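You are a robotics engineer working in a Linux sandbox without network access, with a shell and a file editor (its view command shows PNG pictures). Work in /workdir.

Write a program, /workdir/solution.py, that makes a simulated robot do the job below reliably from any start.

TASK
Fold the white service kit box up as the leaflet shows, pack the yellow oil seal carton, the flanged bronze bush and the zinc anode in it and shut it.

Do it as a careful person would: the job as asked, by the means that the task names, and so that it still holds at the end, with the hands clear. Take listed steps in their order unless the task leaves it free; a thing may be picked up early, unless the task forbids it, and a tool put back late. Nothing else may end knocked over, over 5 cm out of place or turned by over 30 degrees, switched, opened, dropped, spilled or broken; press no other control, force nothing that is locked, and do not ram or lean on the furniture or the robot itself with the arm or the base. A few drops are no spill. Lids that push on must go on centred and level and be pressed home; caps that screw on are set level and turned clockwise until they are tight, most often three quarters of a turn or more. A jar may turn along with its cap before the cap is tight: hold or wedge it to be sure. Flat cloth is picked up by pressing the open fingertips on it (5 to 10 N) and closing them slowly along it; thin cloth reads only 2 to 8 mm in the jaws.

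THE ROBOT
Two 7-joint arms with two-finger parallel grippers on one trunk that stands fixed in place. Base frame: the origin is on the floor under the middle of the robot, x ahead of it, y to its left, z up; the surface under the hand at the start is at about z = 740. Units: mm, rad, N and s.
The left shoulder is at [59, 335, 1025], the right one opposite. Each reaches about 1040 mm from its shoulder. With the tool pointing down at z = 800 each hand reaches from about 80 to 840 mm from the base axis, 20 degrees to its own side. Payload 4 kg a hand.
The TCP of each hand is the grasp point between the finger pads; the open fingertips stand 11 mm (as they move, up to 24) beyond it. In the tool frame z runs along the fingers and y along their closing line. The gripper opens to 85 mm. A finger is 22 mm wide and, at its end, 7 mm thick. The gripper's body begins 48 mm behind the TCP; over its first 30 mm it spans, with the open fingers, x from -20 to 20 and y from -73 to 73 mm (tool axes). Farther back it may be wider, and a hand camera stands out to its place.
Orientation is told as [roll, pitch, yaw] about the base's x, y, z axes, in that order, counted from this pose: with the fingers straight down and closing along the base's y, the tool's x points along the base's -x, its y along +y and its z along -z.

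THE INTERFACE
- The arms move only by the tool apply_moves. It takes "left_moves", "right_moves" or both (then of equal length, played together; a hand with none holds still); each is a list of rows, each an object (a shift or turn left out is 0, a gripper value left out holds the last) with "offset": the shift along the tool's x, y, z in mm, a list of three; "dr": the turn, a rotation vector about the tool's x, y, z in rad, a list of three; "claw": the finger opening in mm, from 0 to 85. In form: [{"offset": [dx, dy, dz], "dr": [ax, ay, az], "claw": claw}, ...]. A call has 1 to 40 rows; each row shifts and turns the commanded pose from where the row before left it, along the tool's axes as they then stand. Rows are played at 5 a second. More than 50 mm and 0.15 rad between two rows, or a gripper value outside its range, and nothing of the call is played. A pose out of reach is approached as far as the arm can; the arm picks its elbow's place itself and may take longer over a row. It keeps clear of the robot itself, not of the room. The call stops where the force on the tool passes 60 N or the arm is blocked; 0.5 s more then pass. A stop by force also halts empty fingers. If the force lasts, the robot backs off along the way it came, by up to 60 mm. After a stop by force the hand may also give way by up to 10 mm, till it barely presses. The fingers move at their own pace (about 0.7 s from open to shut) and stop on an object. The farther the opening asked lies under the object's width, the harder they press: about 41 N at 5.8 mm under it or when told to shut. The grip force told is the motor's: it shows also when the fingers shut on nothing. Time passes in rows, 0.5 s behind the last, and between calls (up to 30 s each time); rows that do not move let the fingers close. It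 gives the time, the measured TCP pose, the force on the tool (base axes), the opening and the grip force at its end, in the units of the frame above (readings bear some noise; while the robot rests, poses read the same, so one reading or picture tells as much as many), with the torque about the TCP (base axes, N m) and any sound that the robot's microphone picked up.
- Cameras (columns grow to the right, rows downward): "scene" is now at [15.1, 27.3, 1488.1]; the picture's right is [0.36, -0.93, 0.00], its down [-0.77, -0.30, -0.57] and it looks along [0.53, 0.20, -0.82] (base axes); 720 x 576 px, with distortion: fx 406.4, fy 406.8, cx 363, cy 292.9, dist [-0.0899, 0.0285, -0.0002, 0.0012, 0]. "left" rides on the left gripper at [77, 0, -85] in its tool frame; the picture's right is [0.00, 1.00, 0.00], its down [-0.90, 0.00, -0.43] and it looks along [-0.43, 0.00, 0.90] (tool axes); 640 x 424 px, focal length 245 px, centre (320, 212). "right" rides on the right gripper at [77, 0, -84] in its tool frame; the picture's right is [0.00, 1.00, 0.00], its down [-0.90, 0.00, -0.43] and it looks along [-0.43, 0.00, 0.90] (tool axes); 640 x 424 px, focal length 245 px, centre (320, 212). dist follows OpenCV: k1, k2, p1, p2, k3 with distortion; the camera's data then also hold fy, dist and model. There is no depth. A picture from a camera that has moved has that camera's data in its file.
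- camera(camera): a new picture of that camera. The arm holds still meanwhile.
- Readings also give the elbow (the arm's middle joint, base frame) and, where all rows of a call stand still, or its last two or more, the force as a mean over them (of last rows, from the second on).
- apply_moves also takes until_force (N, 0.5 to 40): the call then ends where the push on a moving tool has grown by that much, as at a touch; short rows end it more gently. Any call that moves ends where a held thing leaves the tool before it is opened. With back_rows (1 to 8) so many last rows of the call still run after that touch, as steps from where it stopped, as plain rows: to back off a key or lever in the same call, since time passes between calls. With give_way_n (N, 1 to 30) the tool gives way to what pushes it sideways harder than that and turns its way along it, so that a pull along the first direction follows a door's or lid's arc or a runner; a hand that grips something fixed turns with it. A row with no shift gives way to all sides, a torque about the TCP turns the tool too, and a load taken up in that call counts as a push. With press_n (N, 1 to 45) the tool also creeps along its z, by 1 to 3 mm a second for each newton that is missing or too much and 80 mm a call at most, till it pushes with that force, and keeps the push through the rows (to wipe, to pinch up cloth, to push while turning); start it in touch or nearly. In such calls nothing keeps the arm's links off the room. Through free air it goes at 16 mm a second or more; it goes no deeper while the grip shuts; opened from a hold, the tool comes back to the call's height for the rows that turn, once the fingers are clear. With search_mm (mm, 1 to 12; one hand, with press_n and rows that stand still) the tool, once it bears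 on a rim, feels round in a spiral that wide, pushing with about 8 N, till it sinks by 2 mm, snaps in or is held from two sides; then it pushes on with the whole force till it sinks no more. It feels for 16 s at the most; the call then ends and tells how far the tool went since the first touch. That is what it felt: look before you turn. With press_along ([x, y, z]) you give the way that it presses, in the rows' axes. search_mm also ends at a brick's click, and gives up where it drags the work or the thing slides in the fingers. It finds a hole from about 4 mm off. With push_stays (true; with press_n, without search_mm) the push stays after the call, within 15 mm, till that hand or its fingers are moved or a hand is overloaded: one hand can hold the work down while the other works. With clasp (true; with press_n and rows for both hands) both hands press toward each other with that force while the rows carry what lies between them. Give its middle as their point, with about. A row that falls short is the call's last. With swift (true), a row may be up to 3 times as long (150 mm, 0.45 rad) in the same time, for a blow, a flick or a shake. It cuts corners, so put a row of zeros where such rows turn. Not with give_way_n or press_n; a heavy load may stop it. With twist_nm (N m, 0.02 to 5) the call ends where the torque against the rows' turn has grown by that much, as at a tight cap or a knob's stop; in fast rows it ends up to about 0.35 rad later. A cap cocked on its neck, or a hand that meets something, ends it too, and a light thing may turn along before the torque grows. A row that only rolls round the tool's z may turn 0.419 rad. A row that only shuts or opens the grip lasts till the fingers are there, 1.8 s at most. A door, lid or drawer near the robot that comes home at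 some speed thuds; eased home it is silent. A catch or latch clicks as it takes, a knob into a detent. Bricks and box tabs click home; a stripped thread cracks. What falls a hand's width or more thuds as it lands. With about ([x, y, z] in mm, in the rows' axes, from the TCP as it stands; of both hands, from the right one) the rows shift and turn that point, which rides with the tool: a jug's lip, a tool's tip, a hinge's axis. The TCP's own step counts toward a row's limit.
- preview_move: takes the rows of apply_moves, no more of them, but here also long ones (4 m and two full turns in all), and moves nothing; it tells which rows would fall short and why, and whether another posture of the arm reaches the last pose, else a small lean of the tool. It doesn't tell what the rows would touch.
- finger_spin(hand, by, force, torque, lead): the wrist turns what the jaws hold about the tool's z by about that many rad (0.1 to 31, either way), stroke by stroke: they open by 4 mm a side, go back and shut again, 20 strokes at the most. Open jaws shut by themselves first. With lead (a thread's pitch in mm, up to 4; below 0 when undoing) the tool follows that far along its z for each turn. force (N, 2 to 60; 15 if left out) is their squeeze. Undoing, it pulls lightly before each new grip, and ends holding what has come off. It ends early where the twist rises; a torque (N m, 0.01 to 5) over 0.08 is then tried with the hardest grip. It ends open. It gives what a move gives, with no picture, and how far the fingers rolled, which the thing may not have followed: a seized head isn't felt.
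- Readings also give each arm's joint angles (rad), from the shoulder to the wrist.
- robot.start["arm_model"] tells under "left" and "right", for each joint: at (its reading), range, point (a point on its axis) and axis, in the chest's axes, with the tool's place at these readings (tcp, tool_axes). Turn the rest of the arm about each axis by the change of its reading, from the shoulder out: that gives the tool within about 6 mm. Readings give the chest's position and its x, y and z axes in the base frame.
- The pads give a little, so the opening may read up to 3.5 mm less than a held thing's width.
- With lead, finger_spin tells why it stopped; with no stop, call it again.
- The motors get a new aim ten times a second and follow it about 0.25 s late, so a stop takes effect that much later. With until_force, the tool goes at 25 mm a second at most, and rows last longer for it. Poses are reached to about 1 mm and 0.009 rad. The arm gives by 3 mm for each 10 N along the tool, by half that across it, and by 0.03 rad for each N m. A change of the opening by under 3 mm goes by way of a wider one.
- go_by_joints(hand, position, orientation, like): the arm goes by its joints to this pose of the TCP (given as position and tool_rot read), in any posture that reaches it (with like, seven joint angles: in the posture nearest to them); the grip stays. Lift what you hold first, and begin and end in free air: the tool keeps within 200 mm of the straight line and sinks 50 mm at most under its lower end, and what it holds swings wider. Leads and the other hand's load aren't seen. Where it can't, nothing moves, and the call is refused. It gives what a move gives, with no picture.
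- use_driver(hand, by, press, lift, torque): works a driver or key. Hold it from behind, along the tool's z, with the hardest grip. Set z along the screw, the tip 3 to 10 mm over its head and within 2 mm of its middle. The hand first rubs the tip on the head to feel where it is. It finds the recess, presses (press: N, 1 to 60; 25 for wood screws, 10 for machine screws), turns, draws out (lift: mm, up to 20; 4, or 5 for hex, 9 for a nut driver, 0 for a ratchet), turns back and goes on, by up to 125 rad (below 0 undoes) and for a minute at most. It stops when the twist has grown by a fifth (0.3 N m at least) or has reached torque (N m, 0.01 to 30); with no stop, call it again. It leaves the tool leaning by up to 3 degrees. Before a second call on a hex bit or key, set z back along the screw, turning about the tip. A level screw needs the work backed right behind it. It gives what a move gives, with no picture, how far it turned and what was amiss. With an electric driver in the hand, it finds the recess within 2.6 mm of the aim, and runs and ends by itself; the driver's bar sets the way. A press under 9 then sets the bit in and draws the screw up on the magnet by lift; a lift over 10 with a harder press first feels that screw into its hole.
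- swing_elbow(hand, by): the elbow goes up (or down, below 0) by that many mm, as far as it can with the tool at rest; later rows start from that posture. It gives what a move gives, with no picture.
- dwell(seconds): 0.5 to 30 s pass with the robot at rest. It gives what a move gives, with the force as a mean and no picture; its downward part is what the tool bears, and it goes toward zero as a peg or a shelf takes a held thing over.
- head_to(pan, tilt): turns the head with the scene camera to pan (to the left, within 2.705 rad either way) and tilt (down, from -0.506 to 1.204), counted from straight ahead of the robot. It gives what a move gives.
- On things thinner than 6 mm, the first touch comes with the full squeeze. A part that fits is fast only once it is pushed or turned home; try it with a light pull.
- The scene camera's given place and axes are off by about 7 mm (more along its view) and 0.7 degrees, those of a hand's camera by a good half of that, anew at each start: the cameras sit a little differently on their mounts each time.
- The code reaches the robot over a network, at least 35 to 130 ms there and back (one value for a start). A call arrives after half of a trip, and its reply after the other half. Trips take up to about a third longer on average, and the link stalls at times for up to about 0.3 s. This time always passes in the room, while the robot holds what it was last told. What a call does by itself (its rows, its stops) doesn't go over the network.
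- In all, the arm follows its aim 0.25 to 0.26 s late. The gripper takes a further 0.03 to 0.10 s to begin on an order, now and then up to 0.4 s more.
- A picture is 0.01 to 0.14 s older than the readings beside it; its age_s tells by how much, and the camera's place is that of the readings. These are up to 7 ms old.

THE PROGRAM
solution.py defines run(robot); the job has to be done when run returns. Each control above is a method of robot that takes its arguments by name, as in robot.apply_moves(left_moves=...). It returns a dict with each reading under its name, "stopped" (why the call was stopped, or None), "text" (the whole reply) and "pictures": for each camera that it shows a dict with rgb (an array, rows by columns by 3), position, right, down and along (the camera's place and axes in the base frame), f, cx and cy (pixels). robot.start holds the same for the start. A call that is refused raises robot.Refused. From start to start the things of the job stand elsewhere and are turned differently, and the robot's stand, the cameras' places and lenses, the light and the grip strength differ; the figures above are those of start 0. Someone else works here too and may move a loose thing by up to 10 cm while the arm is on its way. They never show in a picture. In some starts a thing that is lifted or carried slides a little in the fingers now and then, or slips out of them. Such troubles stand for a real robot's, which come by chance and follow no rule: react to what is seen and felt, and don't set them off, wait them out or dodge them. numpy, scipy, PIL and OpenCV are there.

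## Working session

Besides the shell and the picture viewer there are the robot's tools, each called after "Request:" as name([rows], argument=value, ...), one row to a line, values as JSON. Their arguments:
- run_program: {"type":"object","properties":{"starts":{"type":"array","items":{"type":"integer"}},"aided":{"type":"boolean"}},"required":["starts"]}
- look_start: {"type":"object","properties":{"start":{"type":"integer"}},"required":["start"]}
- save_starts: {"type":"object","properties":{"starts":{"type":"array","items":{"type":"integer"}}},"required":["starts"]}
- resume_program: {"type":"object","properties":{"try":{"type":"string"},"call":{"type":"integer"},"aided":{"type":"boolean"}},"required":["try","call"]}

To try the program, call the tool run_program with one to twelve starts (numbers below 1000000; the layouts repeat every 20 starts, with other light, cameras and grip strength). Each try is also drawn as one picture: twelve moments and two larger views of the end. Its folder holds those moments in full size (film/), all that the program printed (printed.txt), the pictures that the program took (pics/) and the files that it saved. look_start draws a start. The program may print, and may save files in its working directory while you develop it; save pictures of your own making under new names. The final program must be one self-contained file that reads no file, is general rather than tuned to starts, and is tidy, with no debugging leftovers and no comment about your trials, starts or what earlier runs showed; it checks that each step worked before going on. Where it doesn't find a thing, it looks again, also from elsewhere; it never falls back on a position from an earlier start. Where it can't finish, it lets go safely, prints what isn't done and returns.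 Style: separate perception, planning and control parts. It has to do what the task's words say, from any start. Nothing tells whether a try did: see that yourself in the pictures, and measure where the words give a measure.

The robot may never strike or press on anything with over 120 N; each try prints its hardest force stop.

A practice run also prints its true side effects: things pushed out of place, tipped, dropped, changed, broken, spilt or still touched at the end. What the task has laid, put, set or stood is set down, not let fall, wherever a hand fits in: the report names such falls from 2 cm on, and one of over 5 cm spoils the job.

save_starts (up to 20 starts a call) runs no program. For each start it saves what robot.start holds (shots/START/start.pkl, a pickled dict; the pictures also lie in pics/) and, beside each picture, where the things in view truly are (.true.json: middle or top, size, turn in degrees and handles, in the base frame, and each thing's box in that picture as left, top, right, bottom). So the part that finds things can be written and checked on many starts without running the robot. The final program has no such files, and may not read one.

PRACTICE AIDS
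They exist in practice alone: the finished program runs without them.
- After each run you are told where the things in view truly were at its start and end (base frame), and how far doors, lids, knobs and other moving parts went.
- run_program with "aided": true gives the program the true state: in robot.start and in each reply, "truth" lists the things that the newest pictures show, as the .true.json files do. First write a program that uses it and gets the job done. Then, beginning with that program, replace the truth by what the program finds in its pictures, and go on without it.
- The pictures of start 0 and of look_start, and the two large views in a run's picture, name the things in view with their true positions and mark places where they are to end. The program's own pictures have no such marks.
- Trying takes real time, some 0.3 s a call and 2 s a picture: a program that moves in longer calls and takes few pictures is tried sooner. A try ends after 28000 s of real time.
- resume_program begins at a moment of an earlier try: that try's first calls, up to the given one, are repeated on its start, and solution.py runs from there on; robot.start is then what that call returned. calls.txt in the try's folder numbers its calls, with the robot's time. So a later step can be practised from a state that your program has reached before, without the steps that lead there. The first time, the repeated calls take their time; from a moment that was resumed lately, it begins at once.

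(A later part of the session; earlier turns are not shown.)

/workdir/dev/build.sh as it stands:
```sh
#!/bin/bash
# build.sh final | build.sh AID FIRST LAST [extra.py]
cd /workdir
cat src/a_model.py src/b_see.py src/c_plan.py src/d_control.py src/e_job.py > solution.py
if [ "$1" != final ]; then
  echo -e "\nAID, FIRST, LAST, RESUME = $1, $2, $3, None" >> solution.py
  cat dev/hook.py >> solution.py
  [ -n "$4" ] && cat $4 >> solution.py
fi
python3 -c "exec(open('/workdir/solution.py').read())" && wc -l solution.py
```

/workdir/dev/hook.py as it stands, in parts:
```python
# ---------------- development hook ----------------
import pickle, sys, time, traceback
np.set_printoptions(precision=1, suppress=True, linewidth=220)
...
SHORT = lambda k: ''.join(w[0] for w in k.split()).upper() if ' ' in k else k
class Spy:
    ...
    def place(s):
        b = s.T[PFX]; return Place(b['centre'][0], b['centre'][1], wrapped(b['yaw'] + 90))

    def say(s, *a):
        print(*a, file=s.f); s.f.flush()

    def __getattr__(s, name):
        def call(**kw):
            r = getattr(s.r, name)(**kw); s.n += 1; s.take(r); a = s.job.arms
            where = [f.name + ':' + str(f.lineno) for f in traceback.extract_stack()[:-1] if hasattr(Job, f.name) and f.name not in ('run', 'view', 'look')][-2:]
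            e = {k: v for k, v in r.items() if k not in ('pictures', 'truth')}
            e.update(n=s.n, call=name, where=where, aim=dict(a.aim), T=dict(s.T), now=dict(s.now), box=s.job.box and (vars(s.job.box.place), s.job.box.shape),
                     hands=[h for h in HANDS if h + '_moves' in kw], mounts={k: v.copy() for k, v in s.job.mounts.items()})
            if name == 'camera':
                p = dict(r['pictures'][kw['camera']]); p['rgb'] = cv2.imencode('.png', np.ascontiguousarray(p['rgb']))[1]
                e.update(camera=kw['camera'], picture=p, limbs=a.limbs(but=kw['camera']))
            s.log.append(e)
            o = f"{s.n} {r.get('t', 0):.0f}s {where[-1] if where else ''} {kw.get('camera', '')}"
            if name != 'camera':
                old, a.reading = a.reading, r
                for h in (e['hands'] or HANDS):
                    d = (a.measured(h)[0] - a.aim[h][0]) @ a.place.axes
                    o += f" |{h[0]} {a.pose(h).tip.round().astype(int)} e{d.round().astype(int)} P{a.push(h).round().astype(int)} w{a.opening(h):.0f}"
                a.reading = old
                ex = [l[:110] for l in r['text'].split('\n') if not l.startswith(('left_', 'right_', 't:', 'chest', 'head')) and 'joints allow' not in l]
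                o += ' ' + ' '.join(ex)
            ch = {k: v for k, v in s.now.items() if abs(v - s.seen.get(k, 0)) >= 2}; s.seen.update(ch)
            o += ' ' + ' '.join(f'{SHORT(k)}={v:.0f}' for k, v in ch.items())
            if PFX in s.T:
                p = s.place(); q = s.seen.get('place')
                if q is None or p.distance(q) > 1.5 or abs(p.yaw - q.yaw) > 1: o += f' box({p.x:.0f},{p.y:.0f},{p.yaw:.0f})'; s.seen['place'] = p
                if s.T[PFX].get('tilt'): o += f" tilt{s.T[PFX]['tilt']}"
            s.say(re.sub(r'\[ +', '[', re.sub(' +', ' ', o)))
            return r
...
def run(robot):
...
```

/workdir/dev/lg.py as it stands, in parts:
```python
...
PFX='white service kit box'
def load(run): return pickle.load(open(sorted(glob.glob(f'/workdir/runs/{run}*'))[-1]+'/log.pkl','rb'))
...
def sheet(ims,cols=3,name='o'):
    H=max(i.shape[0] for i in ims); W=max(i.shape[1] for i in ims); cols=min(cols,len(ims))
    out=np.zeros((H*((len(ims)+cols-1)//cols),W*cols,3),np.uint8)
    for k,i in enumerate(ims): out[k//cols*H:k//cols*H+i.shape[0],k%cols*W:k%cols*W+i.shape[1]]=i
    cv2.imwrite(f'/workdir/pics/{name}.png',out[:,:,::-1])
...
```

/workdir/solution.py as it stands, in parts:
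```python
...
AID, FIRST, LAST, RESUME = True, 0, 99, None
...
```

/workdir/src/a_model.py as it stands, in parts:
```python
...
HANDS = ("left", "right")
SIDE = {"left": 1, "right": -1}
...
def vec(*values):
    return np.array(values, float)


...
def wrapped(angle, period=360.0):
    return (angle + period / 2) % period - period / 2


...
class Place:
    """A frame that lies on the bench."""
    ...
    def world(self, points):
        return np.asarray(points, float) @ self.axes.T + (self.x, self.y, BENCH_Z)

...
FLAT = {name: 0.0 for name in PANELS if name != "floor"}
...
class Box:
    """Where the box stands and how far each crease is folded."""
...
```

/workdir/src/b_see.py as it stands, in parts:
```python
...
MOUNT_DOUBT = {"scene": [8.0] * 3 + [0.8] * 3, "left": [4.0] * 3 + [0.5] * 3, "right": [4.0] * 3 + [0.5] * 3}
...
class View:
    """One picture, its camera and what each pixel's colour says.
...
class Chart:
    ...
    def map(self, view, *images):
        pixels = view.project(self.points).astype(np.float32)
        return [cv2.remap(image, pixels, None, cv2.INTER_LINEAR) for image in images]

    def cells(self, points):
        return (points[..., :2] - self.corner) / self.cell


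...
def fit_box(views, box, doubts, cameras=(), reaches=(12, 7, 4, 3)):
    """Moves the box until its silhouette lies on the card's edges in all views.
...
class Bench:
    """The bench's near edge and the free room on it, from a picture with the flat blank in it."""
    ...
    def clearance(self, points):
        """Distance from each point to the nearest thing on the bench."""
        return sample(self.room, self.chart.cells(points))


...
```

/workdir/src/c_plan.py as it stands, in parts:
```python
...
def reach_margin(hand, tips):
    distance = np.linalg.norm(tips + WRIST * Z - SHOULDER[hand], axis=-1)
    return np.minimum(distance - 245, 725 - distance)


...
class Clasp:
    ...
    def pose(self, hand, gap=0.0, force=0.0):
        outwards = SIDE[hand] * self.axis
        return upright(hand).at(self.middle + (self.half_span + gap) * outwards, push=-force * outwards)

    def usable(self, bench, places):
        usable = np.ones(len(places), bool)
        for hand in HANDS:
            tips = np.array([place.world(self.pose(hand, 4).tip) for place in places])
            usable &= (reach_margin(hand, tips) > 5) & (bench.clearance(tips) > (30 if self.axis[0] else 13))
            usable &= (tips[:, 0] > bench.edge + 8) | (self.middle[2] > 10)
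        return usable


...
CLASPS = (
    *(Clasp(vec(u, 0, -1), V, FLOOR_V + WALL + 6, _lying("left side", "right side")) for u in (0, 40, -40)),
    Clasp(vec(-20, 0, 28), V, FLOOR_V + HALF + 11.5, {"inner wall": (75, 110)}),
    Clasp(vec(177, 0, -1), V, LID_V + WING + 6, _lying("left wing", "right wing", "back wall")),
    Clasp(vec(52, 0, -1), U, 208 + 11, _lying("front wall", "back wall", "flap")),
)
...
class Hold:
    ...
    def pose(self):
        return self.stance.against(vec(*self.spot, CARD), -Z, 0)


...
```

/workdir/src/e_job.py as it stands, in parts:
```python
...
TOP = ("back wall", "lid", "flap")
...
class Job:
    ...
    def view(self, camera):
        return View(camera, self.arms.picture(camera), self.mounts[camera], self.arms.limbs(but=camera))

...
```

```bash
            return Step(name, stage, (fold.panel,), partial(self.fold, fold))

        return [Step("find the blank", None, (), self.survey),
                *(folding(f"fold up the {hand} side", WALL_STAGE, side_fold(hand)) for hand in ("right", "left")),
                *(Step(f"fold in the {hand} ears", WALL_STAGE, (f"{hand} side", f"{hand} back ear", f"{hand} front ear"),
                       partial(self.fold_ears, hand)) for hand in HANDS),
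                Step("roll the front wall over and lock it", WALL_STAGE, FRONT, self.roll_front),
                *(folding(f"fold in the {hand} wing", LID_STAGE, wing_fold(hand)) for hand in ("right", "left")),
                folding("fold in the flap", LID_STAGE, FLAP_FOLD),
                Step("raise the lid", LID_STAGE, TOP, self.raise_lid),
                *(Step(f"pack the {part.name}", PACK_STAGE, (), partial(self.pack, part)) for part in PARTS),
                Step("shut the box", PACK_STAGE, TOP, self.shut)]

    def attempt(self, step):
        """Does a step; after a setback it lets go, takes a fresh look and goes on from what it sees."""
        for attempt in range(1, TRIES + 1):
            try:
                if attempt > 1:
                    self.withdraw()
                    if step.stage and not self.find(*step.creases):
                        self.search_bench()
                        self.find(*step.creases)
                if step.stage:
                    self.seat(step.stage)
                step.action()
                return True
            except (Setback, self.arms.robot.Refused) as trouble:
                print(f"Try {attempt} to {step.name}: {trouble}.")
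        return False

    def run(self):
        steps = self.steps()
        while steps and self.attempt(steps[0]):
            steps.pop(0)
        if steps:
            with suppress(Setback, self.arms.robot.Refused):
                self.withdraw()
            print("Not done: " + "; ".join(step.name for step in steps) + ".")
        else:
            print("The box is folded, packed and shut.")


def run(robot):
    Job(robot).run()
E
python3 - <<'E'
p='/workdir/src/a_model.py'; s=open(p).read()
s=s.replace("from dataclasses import dataclass, replace\nfrom functools import cached_property\n","from collections.abc import Callable\nfrom contextlib import suppress\nfrom dataclasses import dataclass, replace\nfrom functools import cached_property, partial\n")
open(p,'w').write(s)
E
cat > dev/t6.py <<'E'
exec(open('/workdir/dev/lg.py').read())
import json,time
def plan(B,box,tag):
    o=f'{tag} edge {B.edge:.0f} ({box.place.x:.0f},{box.place.y:.0f},{box.place.yaw:.0f})'
    for st,shape in ((WALL_STAGE,FLAT),(LID_STAGE,{**FLAT,**{k:90 for k in FLAT if 'side' in k or 'ear' in k or k in FRONT}}),(PACK_STAGE,{**dict.fromkeys(FLAT,90),'back wall':36,'lid':2,'flap':58})):
        box=replace(box,shape=shape); best=st.best_place(B); o+=f' || best({best.x:.0f},{best.y:.0f},{best.yaw:.0f}) m{st.merit(B,*vec(best.x,best.y),best.yaw):.0f} l{st.loss(B,box.place,best):.0f}'
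        for k in range(4):
            if st.loss(B,box.place,best)<18 or box.place.near(best,5,2): break
            try: c,pl=next_stroke(B,box,best)
            except Setback: o+=' STUCK'; break
            out=BASE.local(Rim.placed(replace(box,place=BASE),RIM.points[::4],RIM.owners[::4]))
            box=replace(box,place=pl[-1]); o+=f" c{[i for i,x in enumerate(CLASPS) if x is c][0]}x{len(pl)} r{B.clearance(np.array([p.world(out) for p in pl])).min():.0f}"
    print(o)
if len(sys.argv)==1:
  for s in range(20):
    st=pickle.load(open(f'/workdir/shots/{s}/start.pkl','rb'))
    t=json.load(open(f'/workdir/shots/{s}/pics/000_scene.true.json')); t=t['things'] if isinstance(t,dict) else t
    b=[x for x in t if x['name']==PFX][0]
    M={c:np.zeros(6) for c in MOUNT_DOUBT}; vs=[View(c,st['pictures'][c],M[c],np.zeros((0,4))) for c in M]
    box,_=fit_box(vs,Box(Place(*b['centre'][:2],wrapped(b['yaw']+90)),FLAT),{},tuple(M),reaches=(16,10,6,4,3))
    plan(Bench(vs[0],box.place),box,s)
E
time python3 dev/t6.py
```

```text
0 edge 178 (346,184,19) || best(385,290,-15) m5 l251 c1x19 r34 || best(355,140,10) m5 l293 c3x19 r39 || best(415,140,0) m18 l12
1 edge 230 (381,174,21) || best(435,190,0) m11 l327 c0x11 r19 || best(405,140,0) m14 l181 c3x6 r35 || best(420,150,0) m18 l3
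2 edge 230 (496,184,66) || best(430,220,-10) m10 l451 c5x22 r26 || best(370,130,0) m9 l256 c3x11 r26 || best(420,140,0) m18 l6
3 edge 282 (488,92,-29) || best(440,70,0) m17 l73 c0x13 r18 || best(390,100,0) m17 l180 c3x6 r47 || best(420,140,0) m18 l1
4 edge 378 (549,107,4) || best(480,150,0) m14 l172 c0x9 r12 || best(455,140,0) m-1 l50 c3x3 r50 || best(470,130,0) m14 l2
5 edge 278 (430,158,-4) || best(460,130,0) m17 l6 || best(405,140,0) m16 l5 || best(420,140,0) m18 l5
6 edge 278 (411,91,-1) || best(465,140,0) m17 l162 c0x8 r15 || best(400,130,0) m17 l32 c3x6 r57 || best(420,140,0) m18 l1
7 edge 178 (461,90,95) || best(390,20,0) m13 l376 c0x33 r31 || best(340,100,0) m11 l177 c3x8 r36 || best(400,110,0) m17 l6
8 edge 230 (449,149,-2) || best(460,140,0) m16 l1 || best(395,120,0) m17 l164 c3x7 r41 || best(420,140,0) m18 l1
9 edge 178 (368,180,29) || best(410,180,-5) m6 l241 c1x14 r31 || best(360,140,15) m7 l152 c3x11 r27 || best(420,140,0) m18 l11
10 edge 282 (437,300,-21) || best(410,260,-5) m7 l39 c0x10 r53 || best(390,220,5) m-21 l60 c3x8 r51 || best(405,210,0) m8 l16
11 edge 230 (425,157,-27) || best(450,180,0) m14 l44 c0x11 r27 || best(395,120,0) m15 l189 c3x7 r32 || best(420,140,0) m18 l1
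12 edge 282 (448,221,-28) || best(440,210,0) m11 l49 c0x11 r26 || best(400,190,0) m10 l58 c3x5 r68 || best(420,160,0) m16 l6
13 edge 182 (507,126,85) || best(390,200,-15) m4 l634 c5x36 r9 || best(365,140,0) m7 l173 c3x10 r35 || best(420,150,0) m17 l9
14 edge 378 (594,135,65) || best(485,110,0) m17 l638 c5x13 r13 c1x15 r29 || best(450,140,0) m-3 l71 c3x5 r45 || best(470,130,0) m14 l8
15 edge 178 (376,141,69) || best(385,290,-10) m4 l446 STUCK || best(325,120,10) m5 l376 c3x20 r29 || best(390,110,0) m17 l12
16 edge 274 (515,204,74) || best(435,220,0) m11 l661 STUCK || best(400,200,0) m5 l505 STUCK || best(415,170,0) m14 l509 STUCK
17 edge 178 (360,184,-3) || best(385,290,-10) m4 l103 c0x11 r34 || best(335,130,5) m-1 l282 c3x17 r29 || best(380,140,0) m12 l13
18 edge 230 (398,187,59) || best(425,100,0) m13 l277 c5x10 r63 c0x14 r35 || best(375,100,0) m15 l160 c3x5 r35 || best(420,140,0) m18 l3
19 edge 178 (411,187,-7) || best(370,300,-15) m3 l10 || best(375,140,0) m6 l153 c3x8 r16 || best(420,150,0) m16 l9
real	1m40.614s
user	1m37.980s
sys	0m2.746s
```

```bash
cd /workdir; cat > /tmp/q.py <<'E'
exec(open('/workdir/dev/lg.py').read())
import json
ims=[]
for s in (15,16,13):
    st=pickle.load(open(f'/workdir/shots/{s}/start.pkl','rb'))
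    t=json.load(open(f'/workdir/shots/{s}/pics/000_scene.true.json')); t=t['things'] if isinstance(t,dict) else t
    b=[x for x in t if x['name']==PFX][0]
    M={c:np.zeros(6) for c in MOUNT_DOUBT}; vs=[View(c,st['pictures'][c],M[c],np.zeros((0,4))) for c in M]
    box,_=fit_box(vs,Box(Place(*b['centre'][:2],wrapped(b['yaw']+90)),FLAT),{},tuple(M),reaches=(16,10,6,4,3))
    B=Bench(vs[0],box.place); im=np.dstack(B.chart.map(vs[0],*cv2.split(vs[0].rgb))).astype(np.uint8); im[B.room==0,0]=255
    for c in CLASPS:
        tips=[box.place.world(c.pose(h,4).tip) for h in HANDS]
        print(s,c.middle,[(int(reach_margin(h,p)),int(B.clearance(p[None])[0]),int(p[0]-B.edge)) for h,p in zip(HANDS,tips)])
        for p in tips: cv2.circle(im,tuple(B.chart.cells(p).astype(int).tolist()),2,(255,255,0),-1)
    ims.append(cv2.resize(np.ascontiguousarray(im.transpose(1,0,2)[::-1,::-1][60:270,40:260]),None,fx=2,fy=2))
sheet(ims,3)
E
python3 /tmp/q.py
```

```text
15 [ 0.  0. -1.] [(-19, 256, 53), (99, 149, 342)]
15 [40.  0. -1.] [(-28, 291, 68), (63, 139, 356)]
15 [-40.   0.  -1.] [(-4, 222, 39), (135, 114, 327)]
15 [-20.   0.  28.] [(26, 219, 80), (130, 141, 301)]
15 [177.   0.  -1.] [(8, 303, 130), (-57, 114, 393)]
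15 [52.  0. -1.] [(177, 222, 297), (164, 25, 136)]
16 [ 0.  0. -1.] [(77, 254, 92), (-57, 130, 389)]
16 [40.  0. -1.] [(80, 245, 103), (-90, 110, 400)]
16 [-40.   0.  -1.] [(79, 230, 81), (-24, 109, 378)]
16 [-20.   0.  28.] [(118, 219, 121), (-22, 139, 349)]
16 [177.   0.  -1.] [(135, 136, 155), (-202, 51, 426)]
16 [52.  0. -1.] [(174, 138, 318), (169, 28, 192)]
13 [ 0.  0. -1.] [(109, 148, 170), (-25, 50, 478)]
13 [40.  0. -1.] [(92, 187, 174), (-52, 41, 482)]
13 [-40.   0.  -1.] [(130, 109, 167), (0, 61, 475)]
13 [-20.   0.  28.] [(155, 128, 204), (12, 91, 440)]
13 [177.   0.  -1.] [(80, 299, 199), (-144, 21, 481)]
13 [52.  0. -1.] [(232, 135, 348), (202, 98, 309)]
```

View /workdir/pics/o.png

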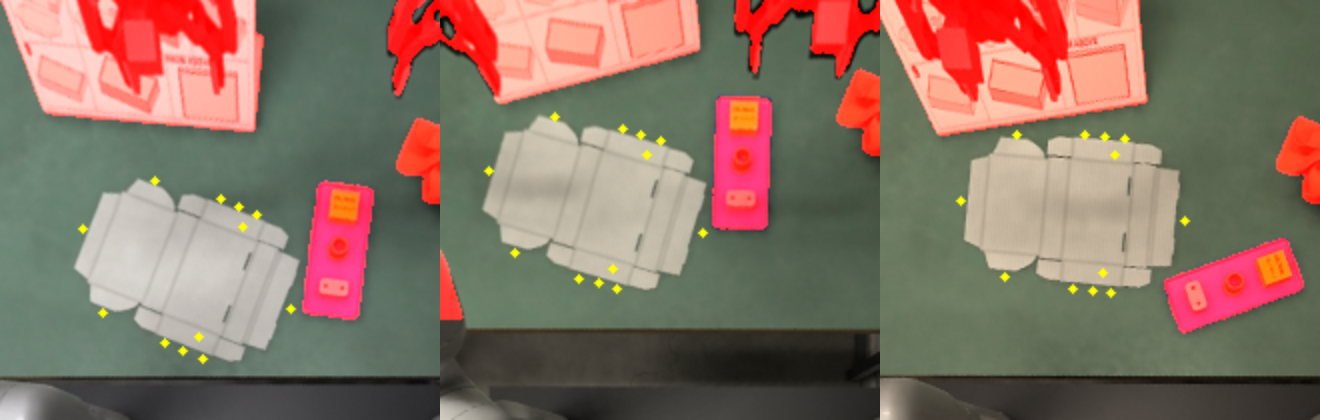

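```bash
cd /workdir; python3 - <<'E'
p='src/c_plan.py'; s=open(p).read()
s=s.replace('''            usable &= (reach_margin(hand, tips) > 5) & (bench.clearance(tips) > (30 if self.axis[0] else 13))
''','''            camera_sticks_out = SIDE[hand] * self.axis[0] > 0
            usable &= (reach_margin(hand, tips) > 5) & (bench.clearance(tips) > (32 if camera_sticks_out else 14))
''')
open(p,'w').write(s)
p='dev/hook.py'; s=open(p).read()
a=s.index('def run(robot):')
s=s[:a]+'''def run(robot):
    spy = Spy(robot); job = Job(spy); spy.job = job
    real_locate, real_search = locate, search_part

    def watched_locate(views, box, creases):
        found, n = real_locate(views, box, creases)
        if PFX not in spy.T:
            spy.say('   seen', n, vec(found.place.x, found.place.y, found.place.yaw), ' '.join(f'{SHORT(k)}={found.shape[k]:.0f}' for k in creases))
            return found, n
        true = Box(spy.place(), {**box.shape, **{k: v for k, v in spy.now.items() if k in creases}})
        p = found.place; d = vec(p.x - true.place.x, p.y - true.place.y, wrapped(p.yaw - true.place.yaw))
        bad = np.abs(d).max() > 3.5; wrong = [k for k in creases if abs(found.shape[k] - true.shape[k]) > 8]
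        spy.say('   st', n, d, 'BADPLACE' if bad else '', ' '.join(f'{SHORT(k)}={found.shape[k]:.0f}/{true.shape[k]:.0f}' for k in creases), 'BADANGLE' if wrong else '')
        if AID and bad: found = replace(found, place=true.place)
        if AID and wrong: found = replace(found, shape=true.shape)
        return found, n

    def watched_search(view, part, *a, **k):
        score, p = real_search(view, part, *a, **k)
        t = next((x for n, x in spy.T.items() if n.endswith(part.name)), None)
        spy.say('   part', part.name, view.camera, k, f'{score:.2f}', vec(p.x - t['centre'][0], p.y - t['centre'][1], wrapped(p.yaw - t['yaw'], part.symmetry)) if t else vec(p.x, p.y, p.yaw))
        return score, p

    def loud(*a):
        spy.say('!!', *a); builtins.print(*a)

    globals().update(locate=watched_locate, search_part=watched_search, print=lambda *a, **k: builtins.print(*a, **k) if k else loud(*a))
    steps = job.steps()
    if RESUME:
        RESUME(job, spy)
    job.steps = lambda: [replace(s, action=lambda s=s: (spy.say('==', s.name), s.action())) for s in steps[FIRST:LAST]]
    try:
        job.run()
    except Exception:
        spy.say(traceback.format_exc()); builtins.print(traceback.format_exc()[-600:])
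    finally:
        pickle.dump(spy.log, open('log.pkl', 'wb'))
        builtins.print(spy.n, 'calls', ' '.join(f'{SHORT(k)}={v:.0f}' for k, v in spy.now.items() if k in TOP))
'''
s=s.replace("import pickle, sys, time, traceback","import builtins, pickle, sys, time, traceback")
s=s.replace("f.name not in ('run', 'view', 'look')","f.name not in ('run', 'view', 'look', 'find', 'attempt')")
s=s.replace("""            s.say(re.sub(""","""            for k, x in s.T.items():
                if not k.startswith(PFX) and 'centre' in x:
                    c = vec(*x['centre'])
                    if k in s.seen and np.linalg.norm(c - s.seen[k]) > 4: o += f" {k.split()[-1]}@{c.round().astype(int)}"; s.seen[k] = c
                    s.seen.setdefault(k, c)
            if name == 'camera' and o.split()[-1] == kw['camera']: return r
            s.say(re.sub(""")
open(p,'w').write(s)
E
python3 dev/t6.py | grep '^1[56]\|^13\|^2 '; dev/build.sh True 0 99
```

```text
2 edge 230 (496,184,66) || best(430,220,-10) m10 l451 c5x21 r28 c0x6 r26 || best(370,130,0) m9 l188 c3x12 r26 || best(420,140,0) m18 l6
13 edge 182 (507,126,85) || best(390,200,-15) m4 l634 c5x28 r9 c0x9 r35 || best(365,140,0) m7 l173 c3x10 r35 || best(420,150,0) m17 l9
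15 edge 178 (376,141,69) || best(385,290,-10) m4 l446 c5x27 r16 c0x6 r33 || best(325,120,10) m5 l288 c3x19 r33 || best(390,110,0) m17 l12
16 edge 274 (515,204,74) || best(435,220,0) m11 l661 c5x25 r14 || best(400,200,0) m5 l254 c3x6 r46 || best(415,170,0) m14 l5
1819 solution.py
```

Request:
run_program(starts=[2,4,15,16], aided=true)

```text
start 2: the program ran to its end; ended at 538 s after 306 calls; force stops 0; side effects: none; picture: runs/042_start2/film.png
truly, at the start (base frame, mm): white service kit box middle [497.0, 185.0, 741.0], turned -24.0 degrees; yellow oil seal carton middle [384.0, -73.0, 753.0], turned 4.0 degrees; white service kit box inside top [498.0, 187.0, 743.0], turned -24.0 degrees; flanged bronze bush middle [390.0, -155.0, 755.0], turned 4.0 degrees; zinc anode middle [396.0, -235.0, 753.0], turned 4.0 degrees; white service kit box left back ear middle [420.0, 314.0, 741.0], turned to 0.0 degrees (shut 90.0, open 0.0); white service kit box back wall middle [533.0, 263.0, 741.0], turned to -0.0 degrees (shut 90.0, open 0.0); white service kit box left side middle [385.0, 236.0, 741.0], turned to 0.0 degrees (shut 90.0, open 0.0); white service kit box left lid wing middle [464.0, 386.0, 741.0], turned to 0.0 degrees (shut 90.0, open 0.0); white service kit box lid middle [566.0, 337.0, 741.0], turned to -0.0 degrees (shut 90.0, open 0.0); white service kit box front wall middle [462.0, 107.0, 741.0], turned to -0.0 degrees (shut 90.0, open 0.0); white service kit box left front ear middle [349.0, 156.0, 741.0], turned to -0.0 degrees (shut 90.0, open 0.0); white service kit box lid flap middle [597.0, 406.0, 741.0], turned to 0.0 degrees (shut 90.0, open 0.0); white service kit box right back ear middle [644.0, 212.0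, 741.0], turned to 0.0 degrees (shut 90.0, open 0.0); white service kit box wall top middle [451.0, 84.0, 741.0], turned to -0.0 degrees (shut 90.0, open 0.0); white service kit box right side middle [609.0, 134.0, 741.0], turned to 0.0 degrees (shut 90.0, open 0.0)
truly, at the end (base frame, mm): white service kit box middle [426.0, 200.0, 741.0], turned -98.0 degrees; yellow oil seal carton middle [384.0, -73.0, 753.0], turned 4.0 degrees; white service kit box inside top [427.0, 200.0, 743.0], turned -98.0 degrees; flanged bronze bush middle [390.0, -155.0, 755.0], turned 4.0 degrees; zinc anode middle [396.0, -235.0, 753.0], turned 4.0 degrees; white service kit box left side middle [440.0, 307.0, 762.0], turned to 73.5 degrees (shut 90.0, open 0.0); white service kit box left front ear middle [378.0, 289.0, 770.0], turned to 92.2 degrees (shut 90.0, open 0.0); blue picking tray middle [390.0, -155.0, 745.0], turned 4.0 degrees; white service kit box left back ear middle [499.0, 275.0, 769.0], turned to 87.0 degrees (shut 90.0, open 0.0); white service kit box right side middle [411.0, 94.0, 762.0], turned to 73.7 degrees (shut 90.0, open 0.0); white service kit box inner wall middle [348.0, 211.0, 749.0], turned to 23.0 degrees (shut 90.0, open 0.0); white service kit box wall top middle [325.0, 214.0, 754.0], turned to 154.9 degrees (shut 90.0, open 0.0); white service kit box front wall middle [341.0, 212.0, 747.0], turned to 15.8 degrees (shut 90.0, open 0.0); white service kit box right back ear middle [475.0, 108.0, 769.0], turned to 87.2 degrees (shut 90.0, open 0.0); white service kit box right front ear middle [356.0, 128.0, 770.0], turned to 92.9 degrees (shut 90.0, open 0.0); white service kit box left lid wing middle [609.0, 289.0, 742.0], turned to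 0.0 degrees (shut 90.0, open 0.0)
truly, parts that move: white service kit box left back ear turns from 90 (shut) to 0 (open) degrees: 0 at the start, -18.8 to 155.4 on the way, 87 at the end; white service kit box back wall turns from 90 (shut) to 0 (open) degrees: -0 at the start, -0 to 0.3 on the way, 0 at the end; white service kit box left side turns from 90 (shut) to 0 (open) degrees: 0 at the start, 0 to 142.7 on the way, 73.5 at the end; white service kit box left lid wing turns from 90 (shut) to 0 (open) degrees: 0 at the start, 0 to 0 on the way, 0 at the end; white service kit box lid turns from 90 (shut) to 0 (open) degrees: -0 at the start, -0.1 to -0 on the way, -0 at the end; white service kit box front wall turns from 90 (shut) to 0 (open) degrees: -0 at the start, -0.2 to 96 on the way, 15.8 at the end; white service kit box left front ear turns from 90 (shut) to 0 (open) degrees: -0 at the start, -18.8 to 156.3 on the way, 92.2 at the end; white service kit box lid flap turns from 90 (shut) to 0 (open) degrees: 0 at the start, 0 to 0 on the way, 0 at the end
Try 1 to fold up the left side: the left side slipped off the fingers.
Try 1 to fold in the left ears: the box is no longer where it was.
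Try 1 to roll the front wall over and lock it: the front wall stands at only 22 degrees.
Try 2 to roll the front wall over and lock it: the front wall stands at only 15 degrees.
Try 3 to roll the front wall over and lock it: the front wall stands at only 14 degrees.
Try 4 to roll the front wall over and lock it: the front wall stands at only 15 degrees.
Not done: roll the front wall over and lock it; fold in the right wing; fold in the left wing; fold in the flap; raise the lid; pack the oil seal carton; pack the bronze bush; pack the zinc anode; shut the box.
306 calls BW=0 lid=-0 flap=0

start 4: the program ran to its end; ended at 469 s after 256 calls; force stops 0; side effects: none; picture: runs/042_start4/film.png
truly, at the start (base frame, mm): white service kit box middle [551.0, 108.0, 741.0], turned -86.0 degrees; yellow oil seal carton middle [712.0, -135.0, 753.0], turned -96.0 degrees; white service kit box inside top [552.0, 108.0, 743.0], turned -86.0 degrees; flanged bronze bush middle [630.0, -126.0, 755.0], turned -96.0 degrees; zinc anode middle [551.0, -117.0, 753.0], turned -96.0 degrees; white service kit box left front ear middle [455.0, 225.0, 741.0], turned to -0.0 degrees (shut 90.0, open 0.0); white service kit box wall top middle [440.0, 101.0, 741.0], turned to -0.0 degrees (shut 90.0, open 0.0); white service kit box inner wall middle [416.0, 99.0, 741.0], turned to 0.0 degrees (shut 90.0, open 0.0); white service kit box front wall middle [465.0, 102.0, 741.0], turned to -0.0 degrees (shut 90.0, open 0.0); white service kit box left side middle [542.0, 231.0, 741.0], turned to 0.0 degrees (shut 90.0, open 0.0); blue picking tray middle [630.0, -126.0, 745.0], turned -96.0 degrees; white service kit box right front ear middle [472.0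, -21.0, 741.0], turned to -0.0 degrees (shut 90.0, open 0.0); white service kit box left back ear middle [627.0, 237.0, 741.0], turned to 0.0 degrees (shut 90.0, open 0.0); white service kit box back wall middle [636.0, 114.0, 741.0], turned to -0.0 degrees (shut 90.0, open 0.0); white service kit box right side middle [559.0, -15.0, 741.0], turned to 0.0 degrees (shut 90.0, open 0.0); white service kit box right back ear middle [644.0, -8.0, 741.0], turned to 0.0 degrees (shut 90.0, open 0.0)
truly, at the end (base frame, mm): white service kit box middle [477.0, 149.0, 741.0], turned -90.0 degrees; yellow oil seal carton middle [712.0, -135.0, 753.0], turned -96.0 degrees; white service kit box inside top [478.0, 149.0, 743.0], turned -90.0 degrees; flanged bronze bush middle [630.0, -126.0, 755.0], turned -96.0 degrees; zinc anode middle [551.0, -117.0, 753.0], turned -96.0 degrees; white service kit box left side middle [476.0, 257.0, 762.0], turned to 72.0 degrees (shut 90.0, open 0.0); white service kit box left front ear middle [416.0, 231.0, 770.0], turned to 91.8 degrees (shut 90.0, open 0.0); white service kit box right side middle [477.0, 41.0, 762.0], turned to 71.8 degrees (shut 90.0, open 0.0); white service kit box right front ear middle [416.0, 66.0, 770.0], turned to 90.3 degrees (shut 90.0, open 0.0); white service kit box left back ear middle [537.0, 234.0, 769.0], turned to 88.3 degrees (shut 90.0, open 0.0); white service kit box right back ear middle [539.0, 64.0, 769.0], turned to 87.5 degrees (shut 90.0, open 0.0); blue picking tray middle [630.0, -126.0, 745.0], turned -96.0 degrees; white service kit box wall top middle [374.0, 148.0, 754.0], turned to 154.9 degrees (shut 90.0, open 0.0); white service kit box inner wall middle [398.0, 149.0,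 749.0], turned to 22.8 degrees (shut 90.0, open 0.0); white service kit box front wall middle [391.0, 149.0, 747.0], turned to 15.4 degrees (shut 90.0, open 0.0); white service kit box left lid wing middle [645.0, 263.0, 742.0], turned to 0.0 degrees (shut 90.0, open 0.0)
truly, parts that move: white service kit box left front ear turns from 90 (shut) to 0 (open) degrees: -0 at the start, -14.7 to 155.8 on the way, 91.8 at the end; white service kit box wall top turns from 90 (shut) to 0 (open) degrees: -0 at the start, -0 to 155.5 on the way, 154.9 at the end; white service kit box inner wall turns from 90 (shut) to 0 (open) degrees: 0 at the start, -0.7 to 25.5 on the way, 22.8 at the end; white service kit box front wall turns from 90 (shut) to 0 (open) degrees: -0 at the start, -0.4 to 96.1 on the way, 15.4 at the end; white service kit box left side turns from 90 (shut) to 0 (open) degrees: 0 at the start, 0 to 141.4 on the way, 72 at the end; white service kit box right front ear turns from 90 (shut) to 0 (open) degrees: -0 at the start, -15 to 154.2 on the way, 90.3 at the end; white service kit box left back ear turns from 90 (shut) to 0 (open) degrees: 0 at the start, -14.7 to 157.7 on the way, 88.3 at the end; white service kit box back wall turns from 90 (shut) to 0 (open) degrees: -0 at the start, -0 to 0.3 on the way, 0.1 at the end
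Try 1 to roll the front wall over and lock it: the front wall stands at only 21 degrees.
Try 2 to roll the front wall over and lock it: the front wall stands at only 14 degrees.
Try 3 to roll the front wall over and lock it: the front wall stands at only 15 degrees.
Try 4 to roll the front wall over and lock it: the front wall stands at only 15 degrees.
Not done: roll the front wall over and lock it; fold in the right wing; fold in the left wing; fold in the flap; raise the lid; pack the oil seal carton; pack the bronze bush; pack the zinc anode; shut the box.
256 calls BW=0 lid=-0 flap=-0

start 15: the program ran to its end; ended at 165 s after 122 calls; force stops 0; side effects: none; picture: runs/042_start15/film.png
truly, at the start (base frame, mm): white service kit box middle [378.0, 142.0, 741.0], turned -21.0 degrees; yellow oil seal carton middle [510.0, -122.0, 753.0], turned -97.0 degrees; white service kit box inside top [378.0, 144.0, 743.0], turned -21.0 degrees; flanged bronze bush middle [428.0, -112.0, 755.0], turned -97.0 degrees; zinc anode middle [349.0, -102.0, 753.0], turned -97.0 degrees; white service kit box right side middle [492.0, 97.0, 741.0], turned to 0.0 degrees (shut 90.0, open 0.0); blue picking tray middle [428.0, -112.0, 745.0], turned -97.0 degrees; white service kit box right back ear middle [523.0, 177.0, 741.0], turned to 0.0 degrees (shut 90.0, open 0.0); white service kit box back wall middle [409.0, 222.0, 741.0], turned to -0.0 degrees (shut 90.0, open 0.0); white service kit box right front ear middle [460.0, 16.0, 741.0], turned to -0.0 degrees (shut 90.0, open 0.0); white service kit box front wall middle [346.0, 62.0, 741.0], turned to -0.0 degrees (shut 90.0, open 0.0); white service kit box wall top middle [337.0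, 39.0, 741.0], turned to -0.0 degrees (shut 90.0, open 0.0); white service kit box inner wall middle [329.0, 16.0, 741.0], turned to 0.0 degrees (shut 90.0, open 0.0); white service kit box right lid wing middle [544.0, 259.0, 741.0], turned to 0.0 degrees (shut 90.0, open 0.0); white service kit box lid middle [438.0, 297.0, 741.0], turned to -0.0 degrees (shut 90.0, open 0.0); white service kit box left side middle [263.0, 187.0, 741.0], turned to 0.0 degrees (shut 90.0, open 0.0)
truly, at the end (base frame, mm): white service kit box middle [388.0, 289.0, 741.0], turned -100.0 degrees; yellow oil seal carton middle [510.0, -122.0, 753.0], turned -97.0 degrees; white service kit box inside top [390.0, 288.0, 743.0], turned -100.0 degrees; flanged bronze bush middle [428.0, -112.0, 755.0], turned -97.0 degrees; zinc anode middle [349.0, -102.0, 753.0], turned -97.0 degrees; blue picking tray middle [428.0, -112.0, 745.0], turned -97.0 degrees; white service kit box left side middle [409.0, 410.0, 742.0], turned to 0.1 degrees (shut 90.0, open 0.0); white service kit box left back ear middle [493.0, 395.0, 742.0], turned to 0.1 degrees (shut 90.0, open 0.0); white service kit box left front ear middle [323.0, 425.0, 742.0], turned to 0.1 degrees (shut 90.0, open 0.0); white service kit box back wall middle [473.0, 274.0, 741.0], turned to 0.0 degrees (shut 90.0, open 0.0); white service kit box front wall middle [304.0, 303.0, 742.0], turned to 0.1 degrees (shut 90.0, open 0.0); white service kit box left lid wing middle [574.0, 371.0, 742.0], turned to 0.0 degrees (shut 90.0, open 0.0); white service kit box wall top middle [279.0, 307.0, 742.0], turned to -0.0 degrees (shut 90.0, open 0.0); white service kit box lid middle [552.0, 261.0, 742.0], turned to 0.0 degrees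 (shut 90.0, open 0.0); white service kit box inner wall middle [255.0, 311.0, 742.0], turned to 0.0 degrees (shut 90.0, open 0.0); white service kit box right side middle [368.0, 167.0, 742.0], turned to 0.0 degrees (shut 90.0, open 0.0)
truly, parts that move: white service kit box right side turns from 90 (shut) to 0 (open) degrees: 0 at the start, -0.1 to 0 on the way, 0 at the end; white service kit box right back ear turns from 90 (shut) to 0 (open) degrees: 0 at the start, 0 to 0.2 on the way, 0.2 at the end; white service kit box back wall turns from 90 (shut) to 0 (open) degrees: -0 at the start, -0 to 0.1 on the way, 0 at the end; white service kit box right front ear turns from 90 (shut) to 0 (open) degrees: -0 at the start, -0 to 0.2 on the way, 0.2 at the end; white service kit box front wall turns from 90 (shut) to 0 (open) degrees: -0 at the start, -0 to 0.1 on the way, 0.1 at the end; white service kit box wall top turns from 90 (shut) to 0 (open) degrees: -0 at the start, -0 to -0 on the way, -0 at the end; white service kit box inner wall turns from 90 (shut) to 0 (open) degrees: 0 at the start, 0 to 0 on the way, 0 at the end; white service kit box right lid wing turns from 90 (shut) to 0 (open) degrees: 0 at the start, 0 to 0 on the way, 0 at the end
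Try 1 to fold up the right side: the right side slipped off the fingers.
Try 2 to fold up the right side: the right side slipped off the fingers.
Try 3 to fold up the right side: the right side slipped off the fingers.
Try 4 to fold up the right side: the right side slipped off the fingers.
Not done: fold up the right side; fold up the left side; fold in the left ears; fold in the right ears; roll the front wall over and lock it; fold in the right wing; fold in the left wing; fold in the flap; raise the lid; pack the oil seal carton; pack the bronze bush; pack the zinc anode; shut the box.
122 calls BW=0 lid=0 flap=-0

start 16: the program ran to its end; ended at 41 s after 27 calls; force stops 0; side effects: none; picture: runs/042_start16/film.png
truly, at the start (base frame, mm): white service kit box middle [521.0, 204.0, 741.0], turned -16.0 degrees; yellow oil seal carton middle [689.0, -44.0, 753.0], turned -92.0 degrees; white service kit box inside top [521.0, 206.0, 743.0], turned -16.0 degrees; flanged bronze bush middle [607.0, -41.0, 755.0], turned -92.0 degrees; zinc anode middle [527.0, -38.0, 753.0], turned -92.0 degrees; white service kit box left lid wing middle [460.0, 398.0, 741.0], turned to 0.0 degrees (shut 90.0, open 0.0); white service kit box left back ear middle [427.0, 320.0, 741.0], turned to 0.0 degrees (shut 90.0, open 0.0); white service kit box back wall middle [545.0, 286.0, 741.0], turned to -0.0 degrees (shut 90.0, open 0.0); white service kit box lid middle [567.0, 364.0, 741.0], turned to -0.0 degrees (shut 90.0, open 0.0); white service kit box lid flap middle [589.0, 437.0, 741.0], turned to 0.0 degrees (shut 90.0, open 0.0); white service kit box left side middle [402.0, 239.0, 741.0], turned to 0.0 degrees (shut 90.0, open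 0.0); white service kit box right lid wing middle [677.0, 335.0, 741.0], turned to 0.0 degrees (shut 90.0, open 0.0); white service kit box right back ear middle [663.0, 251.0, 741.0], turned to 0.0 degrees (shut 90.0, open 0.0); white service kit box left front ear middle [378.0, 154.0, 741.0], turned to -0.0 degrees (shut 90.0, open 0.0); white service kit box front wall middle [497.0, 122.0, 741.0], turned to -0.0 degrees (shut 90.0, open 0.0); white service kit box right side middle [639.0, 169.0, 741.0], turned to 0.0 degrees (shut 90.0, open 0.0)
truly, at the end (base frame, mm): white service kit box middle [521.0, 204.0, 741.0], turned -16.0 degrees; yellow oil seal carton middle [689.0, -44.0, 753.0], turned -92.0 degrees; white service kit box inside top [521.0, 206.0, 743.0], turned -16.0 degrees; flanged bronze bush middle [607.0, -41.0, 755.0], turned -92.0 degrees; zinc anode middle [527.0, -38.0, 753.0], turned -92.0 degrees; white service kit box left lid wing middle [460.0, 398.0, 741.0], turned to 0.0 degrees (shut 90.0, open 0.0); white service kit box left back ear middle [427.0, 320.0, 741.0], turned to 0.0 degrees (shut 90.0, open 0.0); white service kit box lid middle [567.0, 364.0, 741.0], turned to -0.0 degrees (shut 90.0, open 0.0); white service kit box lid flap middle [589.0, 437.0, 741.0], turned to 0.0 degrees (shut 90.0, open 0.0); white service kit box back wall middle [545.0, 286.0, 741.0], turned to -0.0 degrees (shut 90.0, open 0.0); white service kit box left side middle [402.0, 239.0, 741.0], turned to 0.0 degrees (shut 90.0, open 0.0); white service kit box right lid wing middle [677.0, 335.0, 741.0], turned to 0.0 degrees (shut 90.0, open 0.0); orange towel middle [680.0, -341.0, 761.0]; white service kit box left front ear middle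 [378.0, 154.0, 741.0], turned to -0.0 degrees (shut 90.0, open 0.0); blue picking tray middle [607.0, -41.0, 745.0], turned -92.0 degrees; white service kit box right back ear middle [663.0, 251.0, 741.0], turned to 0.0 degrees (shut 90.0, open 0.0)
truly, parts that move: white service kit box left lid wing turns from 90 (shut) to 0 (open) degrees: 0 at the start, 0 to 0 on the way, 0 at the end; white service kit box left back ear turns from 90 (shut) to 0 (open) degrees: 0 at the start, 0 to 0 on the way, 0 at the end; white service kit box back wall turns from 90 (shut) to 0 (open) degrees: -0 at the start, -0 to -0 on the way, -0 at the end; white service kit box lid turns from 90 (shut) to 0 (open) degrees: -0 at the start, -0 to -0 on the way, -0 at the end; white service kit box lid flap turns from 90 (shut) to 0 (open) degrees: 0 at the start, 0 to 0 on the way, 0 at the end; white service kit box left side turns from 90 (shut) to 0 (open) degrees: 0 at the start, 0 to 0 on the way, 0 at the end; white service kit box right lid wing turns from 90 (shut) to 0 (open) degrees: 0 at the start, 0 to 0 on the way, 0 at the end; white service kit box right back ear turns from 90 (shut) to 0 (open) degrees: 0 at the start, 0 to 0 on the way, 0 at the end
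Try 1 to find the blank: a pose is out of reach.
Try 2 to find the blank: a pose is out of reach.
Try 3 to find the blank: a pose is out of reach.
Try 4 to find the blank: a pose is out of reach.
Not done: find the blank; fold up the right side; fold up the left side; fold in the left ears; fold in the right ears; roll the front wall over and lock it; fold in the right wing; fold in the left wing; fold in the flap; raise the lid; pack the oil seal carton; pack the bronze bush; pack the zinc anode; shut the box.
27 calls BW=-0 lid=-0 flap=0
```

```bash
cd /workdir; head -14 runs/042_start16/trace.txt | cut -c1-260; echo; head -48 runs/042_start15/trace.txt | cut -c1-230
```

```text
== find the blank
1 3s overview:1296 |l [446 399 282] e[66 -81 -18] P[0 0 0] w85 |r [421 -250 316] e[41 230 17] P[1 0 0] w85 left hand out of reach, approached as far as the arm can: row 10 (row 10: joint 6, 7 at its end (1 is at the s box(521,204,74)
2 4s overview:1297 |l [446 399 282] e[0 0 0] P[1 0 0] w85 |r [421 -250 316] e[0 1 0] P[0 0 0] w85 
4 10s survey:1413 |l [157 -446 281] e[66 -175 111] P[1 0 -1] w85 |r [139 194 310] e[64 205 141] P[0 0 -1] w85 left hand out of reach, approached as far as the arm can: row 1 (row 1: joint 6, 7 at its end (1 is at the sho 
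7 12s survey:1413 |l [157 -444 279] e[72 -283 109] P[0 0 1] w85 |r [133 188 297] e[65 69 127] P[0 1 -1] w85 left hand out of reach, approached as far as the arm can: row 1 (row 1: joint 6, 7 at its end (1 is at the sho 
!! Try 1 to find the blank: a pose is out of reach.
8 13s withdraw:1404 |l [157 -444 280] e[0 0 0] P[0 -2 0] w85 |r [134 188 297] e[0 0 0] P[0 0 0] w85 
9 14s withdraw:1405 |l [157 -444 279] e[-22 -18 79] P[0 0 0] w85 |r [134 182 294] e[-18 129 94] P[1 0 0] w85 left hand out of reach, approached as far as the arm can: row 1 (row 1: joint 6, 7 at its end (1 is at the sho 
== find the blank
10 15s overview:1296 |l [159 -445 279] e[-67 78 -21] P[-1 0 1] w85 |r [137 200 295] e[-33 -236 -5] P[-1 0 0] w85 left hand out of reach, approached as far as the arm can: row 1 (row 1: joint 6, 7 at its end (1 is at the sho 
11 16s overview:1297 |l [159 -445 279] e[0 0 0] P[1 1 -1] w85 |r [137 200 294] e[0 0 0] P[0 -1 1] w85 
13 20s survey:1413 |l [217 -340 278] e[92 -163 108] P[-1 0 0] w85 |r [105 287 290] e[30 209 120] P[0 0 0] w85 left hand out of reach, approached as far as the arm can: row 1 (row 1: joint 6, 7 at its end (1 is at the sho 
!! Try 2 to find the blank: a pose is out of reach.
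14 22s withdraw:1404 |l [217 -340 278] e[0 0 0] P[0 1 0] w85 |r [105 287 290] e[0 0 0] P[0 1 0] w85 

== find the blank
1 5s overview:1296 |l [380 480 299] e[0 0 -1] P[0 -1 0] w85 |r [380 -480 300] e[0 0 0] P[-1 0 0] w85 box(378,142,69)
2 6s overview:1297 |l [380 479 299] e[0 -1 0] P[0 0 0] w85 |r [380 -480 300] e[0 0 0] P[0 0 1] w85 
4 15s survey:1413 |l [152 39 171] e[-2 1 1] P[1 -1 0] w85 |r [-90 -53 169] e[-1 3 -1] P[0 0 -1] w85 
7 21s survey:1413 |l [51 -1 170] e[0 0 0] P[1 1 -1] w85 |r [-210 -101 171] e[0 1 1] P[0 0 0] w85 
9 24s survey:1413 |l [275 84 169] e[-1 0 -1] P[0 -1 0] w85 |r [14 -15 169] e[0 1 -1] P[-1 0 0] w85 
   part oil seal carton scene {} 0.44 [ 1.5 -1.   2. ]
   part bronze bush scene {} 0.19 [ 4.  1. -6.]
   part zinc anode scene {} 0.46 [-2.  2. -3.]
11 32s slide:1432 |l [281 0 71] e[1 0 -1] P[0 1 0] w0 |r [-176 0 72] e[0 0 0] P[-1 1 0] w0 
   st 331 [-0.7 -0.3 -0.3]   
15 34s slide:1434 |l [281 0 9] e[2 0 -2] P[0 1 0] w0 |r [-176 0 11] e[0 0 0] P[-1 -1 0] w0 
16 35s slide:1435 |l [277 0 0] e[-1 0 1] P[-1 0 -2] w0 |r [-174 -1 0] e[0 -1 1] P[1 -2 -3] w0 
17 37s slide:1436 |l [271 0 0] e[5 0 2] P[-8 0 -4] w0 |r [-166 -1 0] e[-3 -1 0] P[6 0 -3] w0 
18 42s slide:1437 |l [281 -189 0] e[2 -2 2] P[-4 4 -1] w0 |r [57 186 0] e[-2 4 0] P[4 -4 -3] w0 box(388,290,9)
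19 44s slide:1438 |l [283 -194 0] e[-2 1 1] P[1 -1 -3] w0 |r [56 188 0] e[2 -1 1] P[-1 3 -3] w0 
20 44s slide:1439 |l [284 -194 73] e[-1 1 1] P[0 0 1] w0 |r [54 191 72] e[-1 2 0] P[1 0 0] w0 
   st 161 [0.7 0.8 0.3]   
24 50s slide:1432 |l [1 159 72] e[1 -1 0] P[1 0 0] w0 |r [2 -159 71] e[2 1 -1] P[0 0 0] w0 
   st 310 [0.6 0.6 0.2]   
28 52s slide:1434 |l [-1 159 11] e[-1 -1 0] P[1 0 -1] w0 |r [2 -159 10] e[2 1 -1] P[-1 0 0] w0 
29 53s slide:1435 |l [0 158 0] e[0 0 1] P[0 0 0] w0 |r [0 -159 0] e[0 -1 1] P[0 0 -1] w0 
30 55s slide:1436 |l [1 150 0] e[1 2 1] P[0 -2 -2] w0 |r [0 -147 3] e[1 -1 2] P[-1 1 -3] w0 
31 56s slide:1437 |l [49 140 -1] e[0 1 1] P[3 -1 -6] w0 |r [-48 -139 2] e[-1 0 2] P[0 1 -4] w0 box(387,284,0)
32 57s slide:1438 |l [53 146 0] e[0 -1 1] P[1 2 -3] w0 |r [-50 -145 2] e[-1 3 3] P[-2 -1 -6] w0 box(385,279,0)
33 58s slide:1439 |l [51 145 73] e[-1 -1 1] P[0 0 0] w0 |r [-49 -148 72] e[1 0 0] P[0 0 -1] w0 box(385,277,0)
   st 241 [ 0.2  0.6 -0.2]   
37 62s slide:1432 |l [1 161 73] e[1 1 1] P[-1 0 0] w0 |r [-1 -161 72] e[-1 -1 0] P[1 0 0] w0 
   st 313 [0.1 0.6 0. ]   
41 64s slide:1434 |l [1 161 11] e[1 1 0] P[0 0 0] w0 |r [1 -161 10] e[1 -2 -1] P[0 -1 1] w0 
42 65s slide:1435 |l [0 158 0] e[0 0 1] P[1 0 -3] w0 |r [0 -158 0] e[0 0 1] P[0 0 -2] w0 
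43 67s slide:1436 |l [0 151 0] e[0 3 1] P[0 -6 -4] w0 |r [-1 -149 0] e[0 -3 -1] P[1 6 -2] w0 
44 68s slide:1437 |l [30 159 0] e[0 1 1] P[-1 -4 -5] w0 |r [-22 -137 0] e[-1 -5 -1] P[1 9 -4] w0 box(389,289,-10)
45 69s slide:1438 |l [31 164 0] e[-1 -2 1] P[2 4 -6] w0 |r [-24 -140 0] e[-2 1 1] P[-1 -2 -4] w0 
46 70s slide:1439 |l [31 165 71] e[-1 -1 -1] P[0 1 0] w0 |r [-23 -141 73] e[-1 0 1] P[-1 0 0] w0 
   st 277 [0.2 0.4 0.3]   
== fold up the right side
50 73s travel:1362 |l [1 44 71] e[1 -1 -1] P[-1 0 0] w0 |r [0 -162 70] e[0 1 -2] P[0 0 -1] w0 
   st 298 [0.3 0.3 0.3]   
54 75s bear_down:1374 |l [-1 43 11] e[-1 -2 -1] P[1 -1 -1] w0 
55 76s bear_down:1376 |l [-1 45 2] e[3 2 11] P[0 -1 -24] w0 
56 77s bear_down:1376 |l [-1 45 2] e[4 4 16] P[-1 -3 -36] w0 
   st 232 [0.2 0.6 0.2]   
60 80s lift_edge:1459 |r [-1 -159 11] e[-1 1 -1] P[1 0 0] w0 
61 82s lift_edge:1460 |r [0 -140 4] e[1 0 1] P[-1 0 0] w0 
62 85s lift_edge:1463 |r [-1 -124 29] e[1 -1 1] P[-1 0 1] w0 
63 86s lift_edge:1465 |r [0 -162 43] e[0 0 0] P[-1 0 0] w0 
!! Try 1 to fold up the right side: the right side slipped off the fingers.
```

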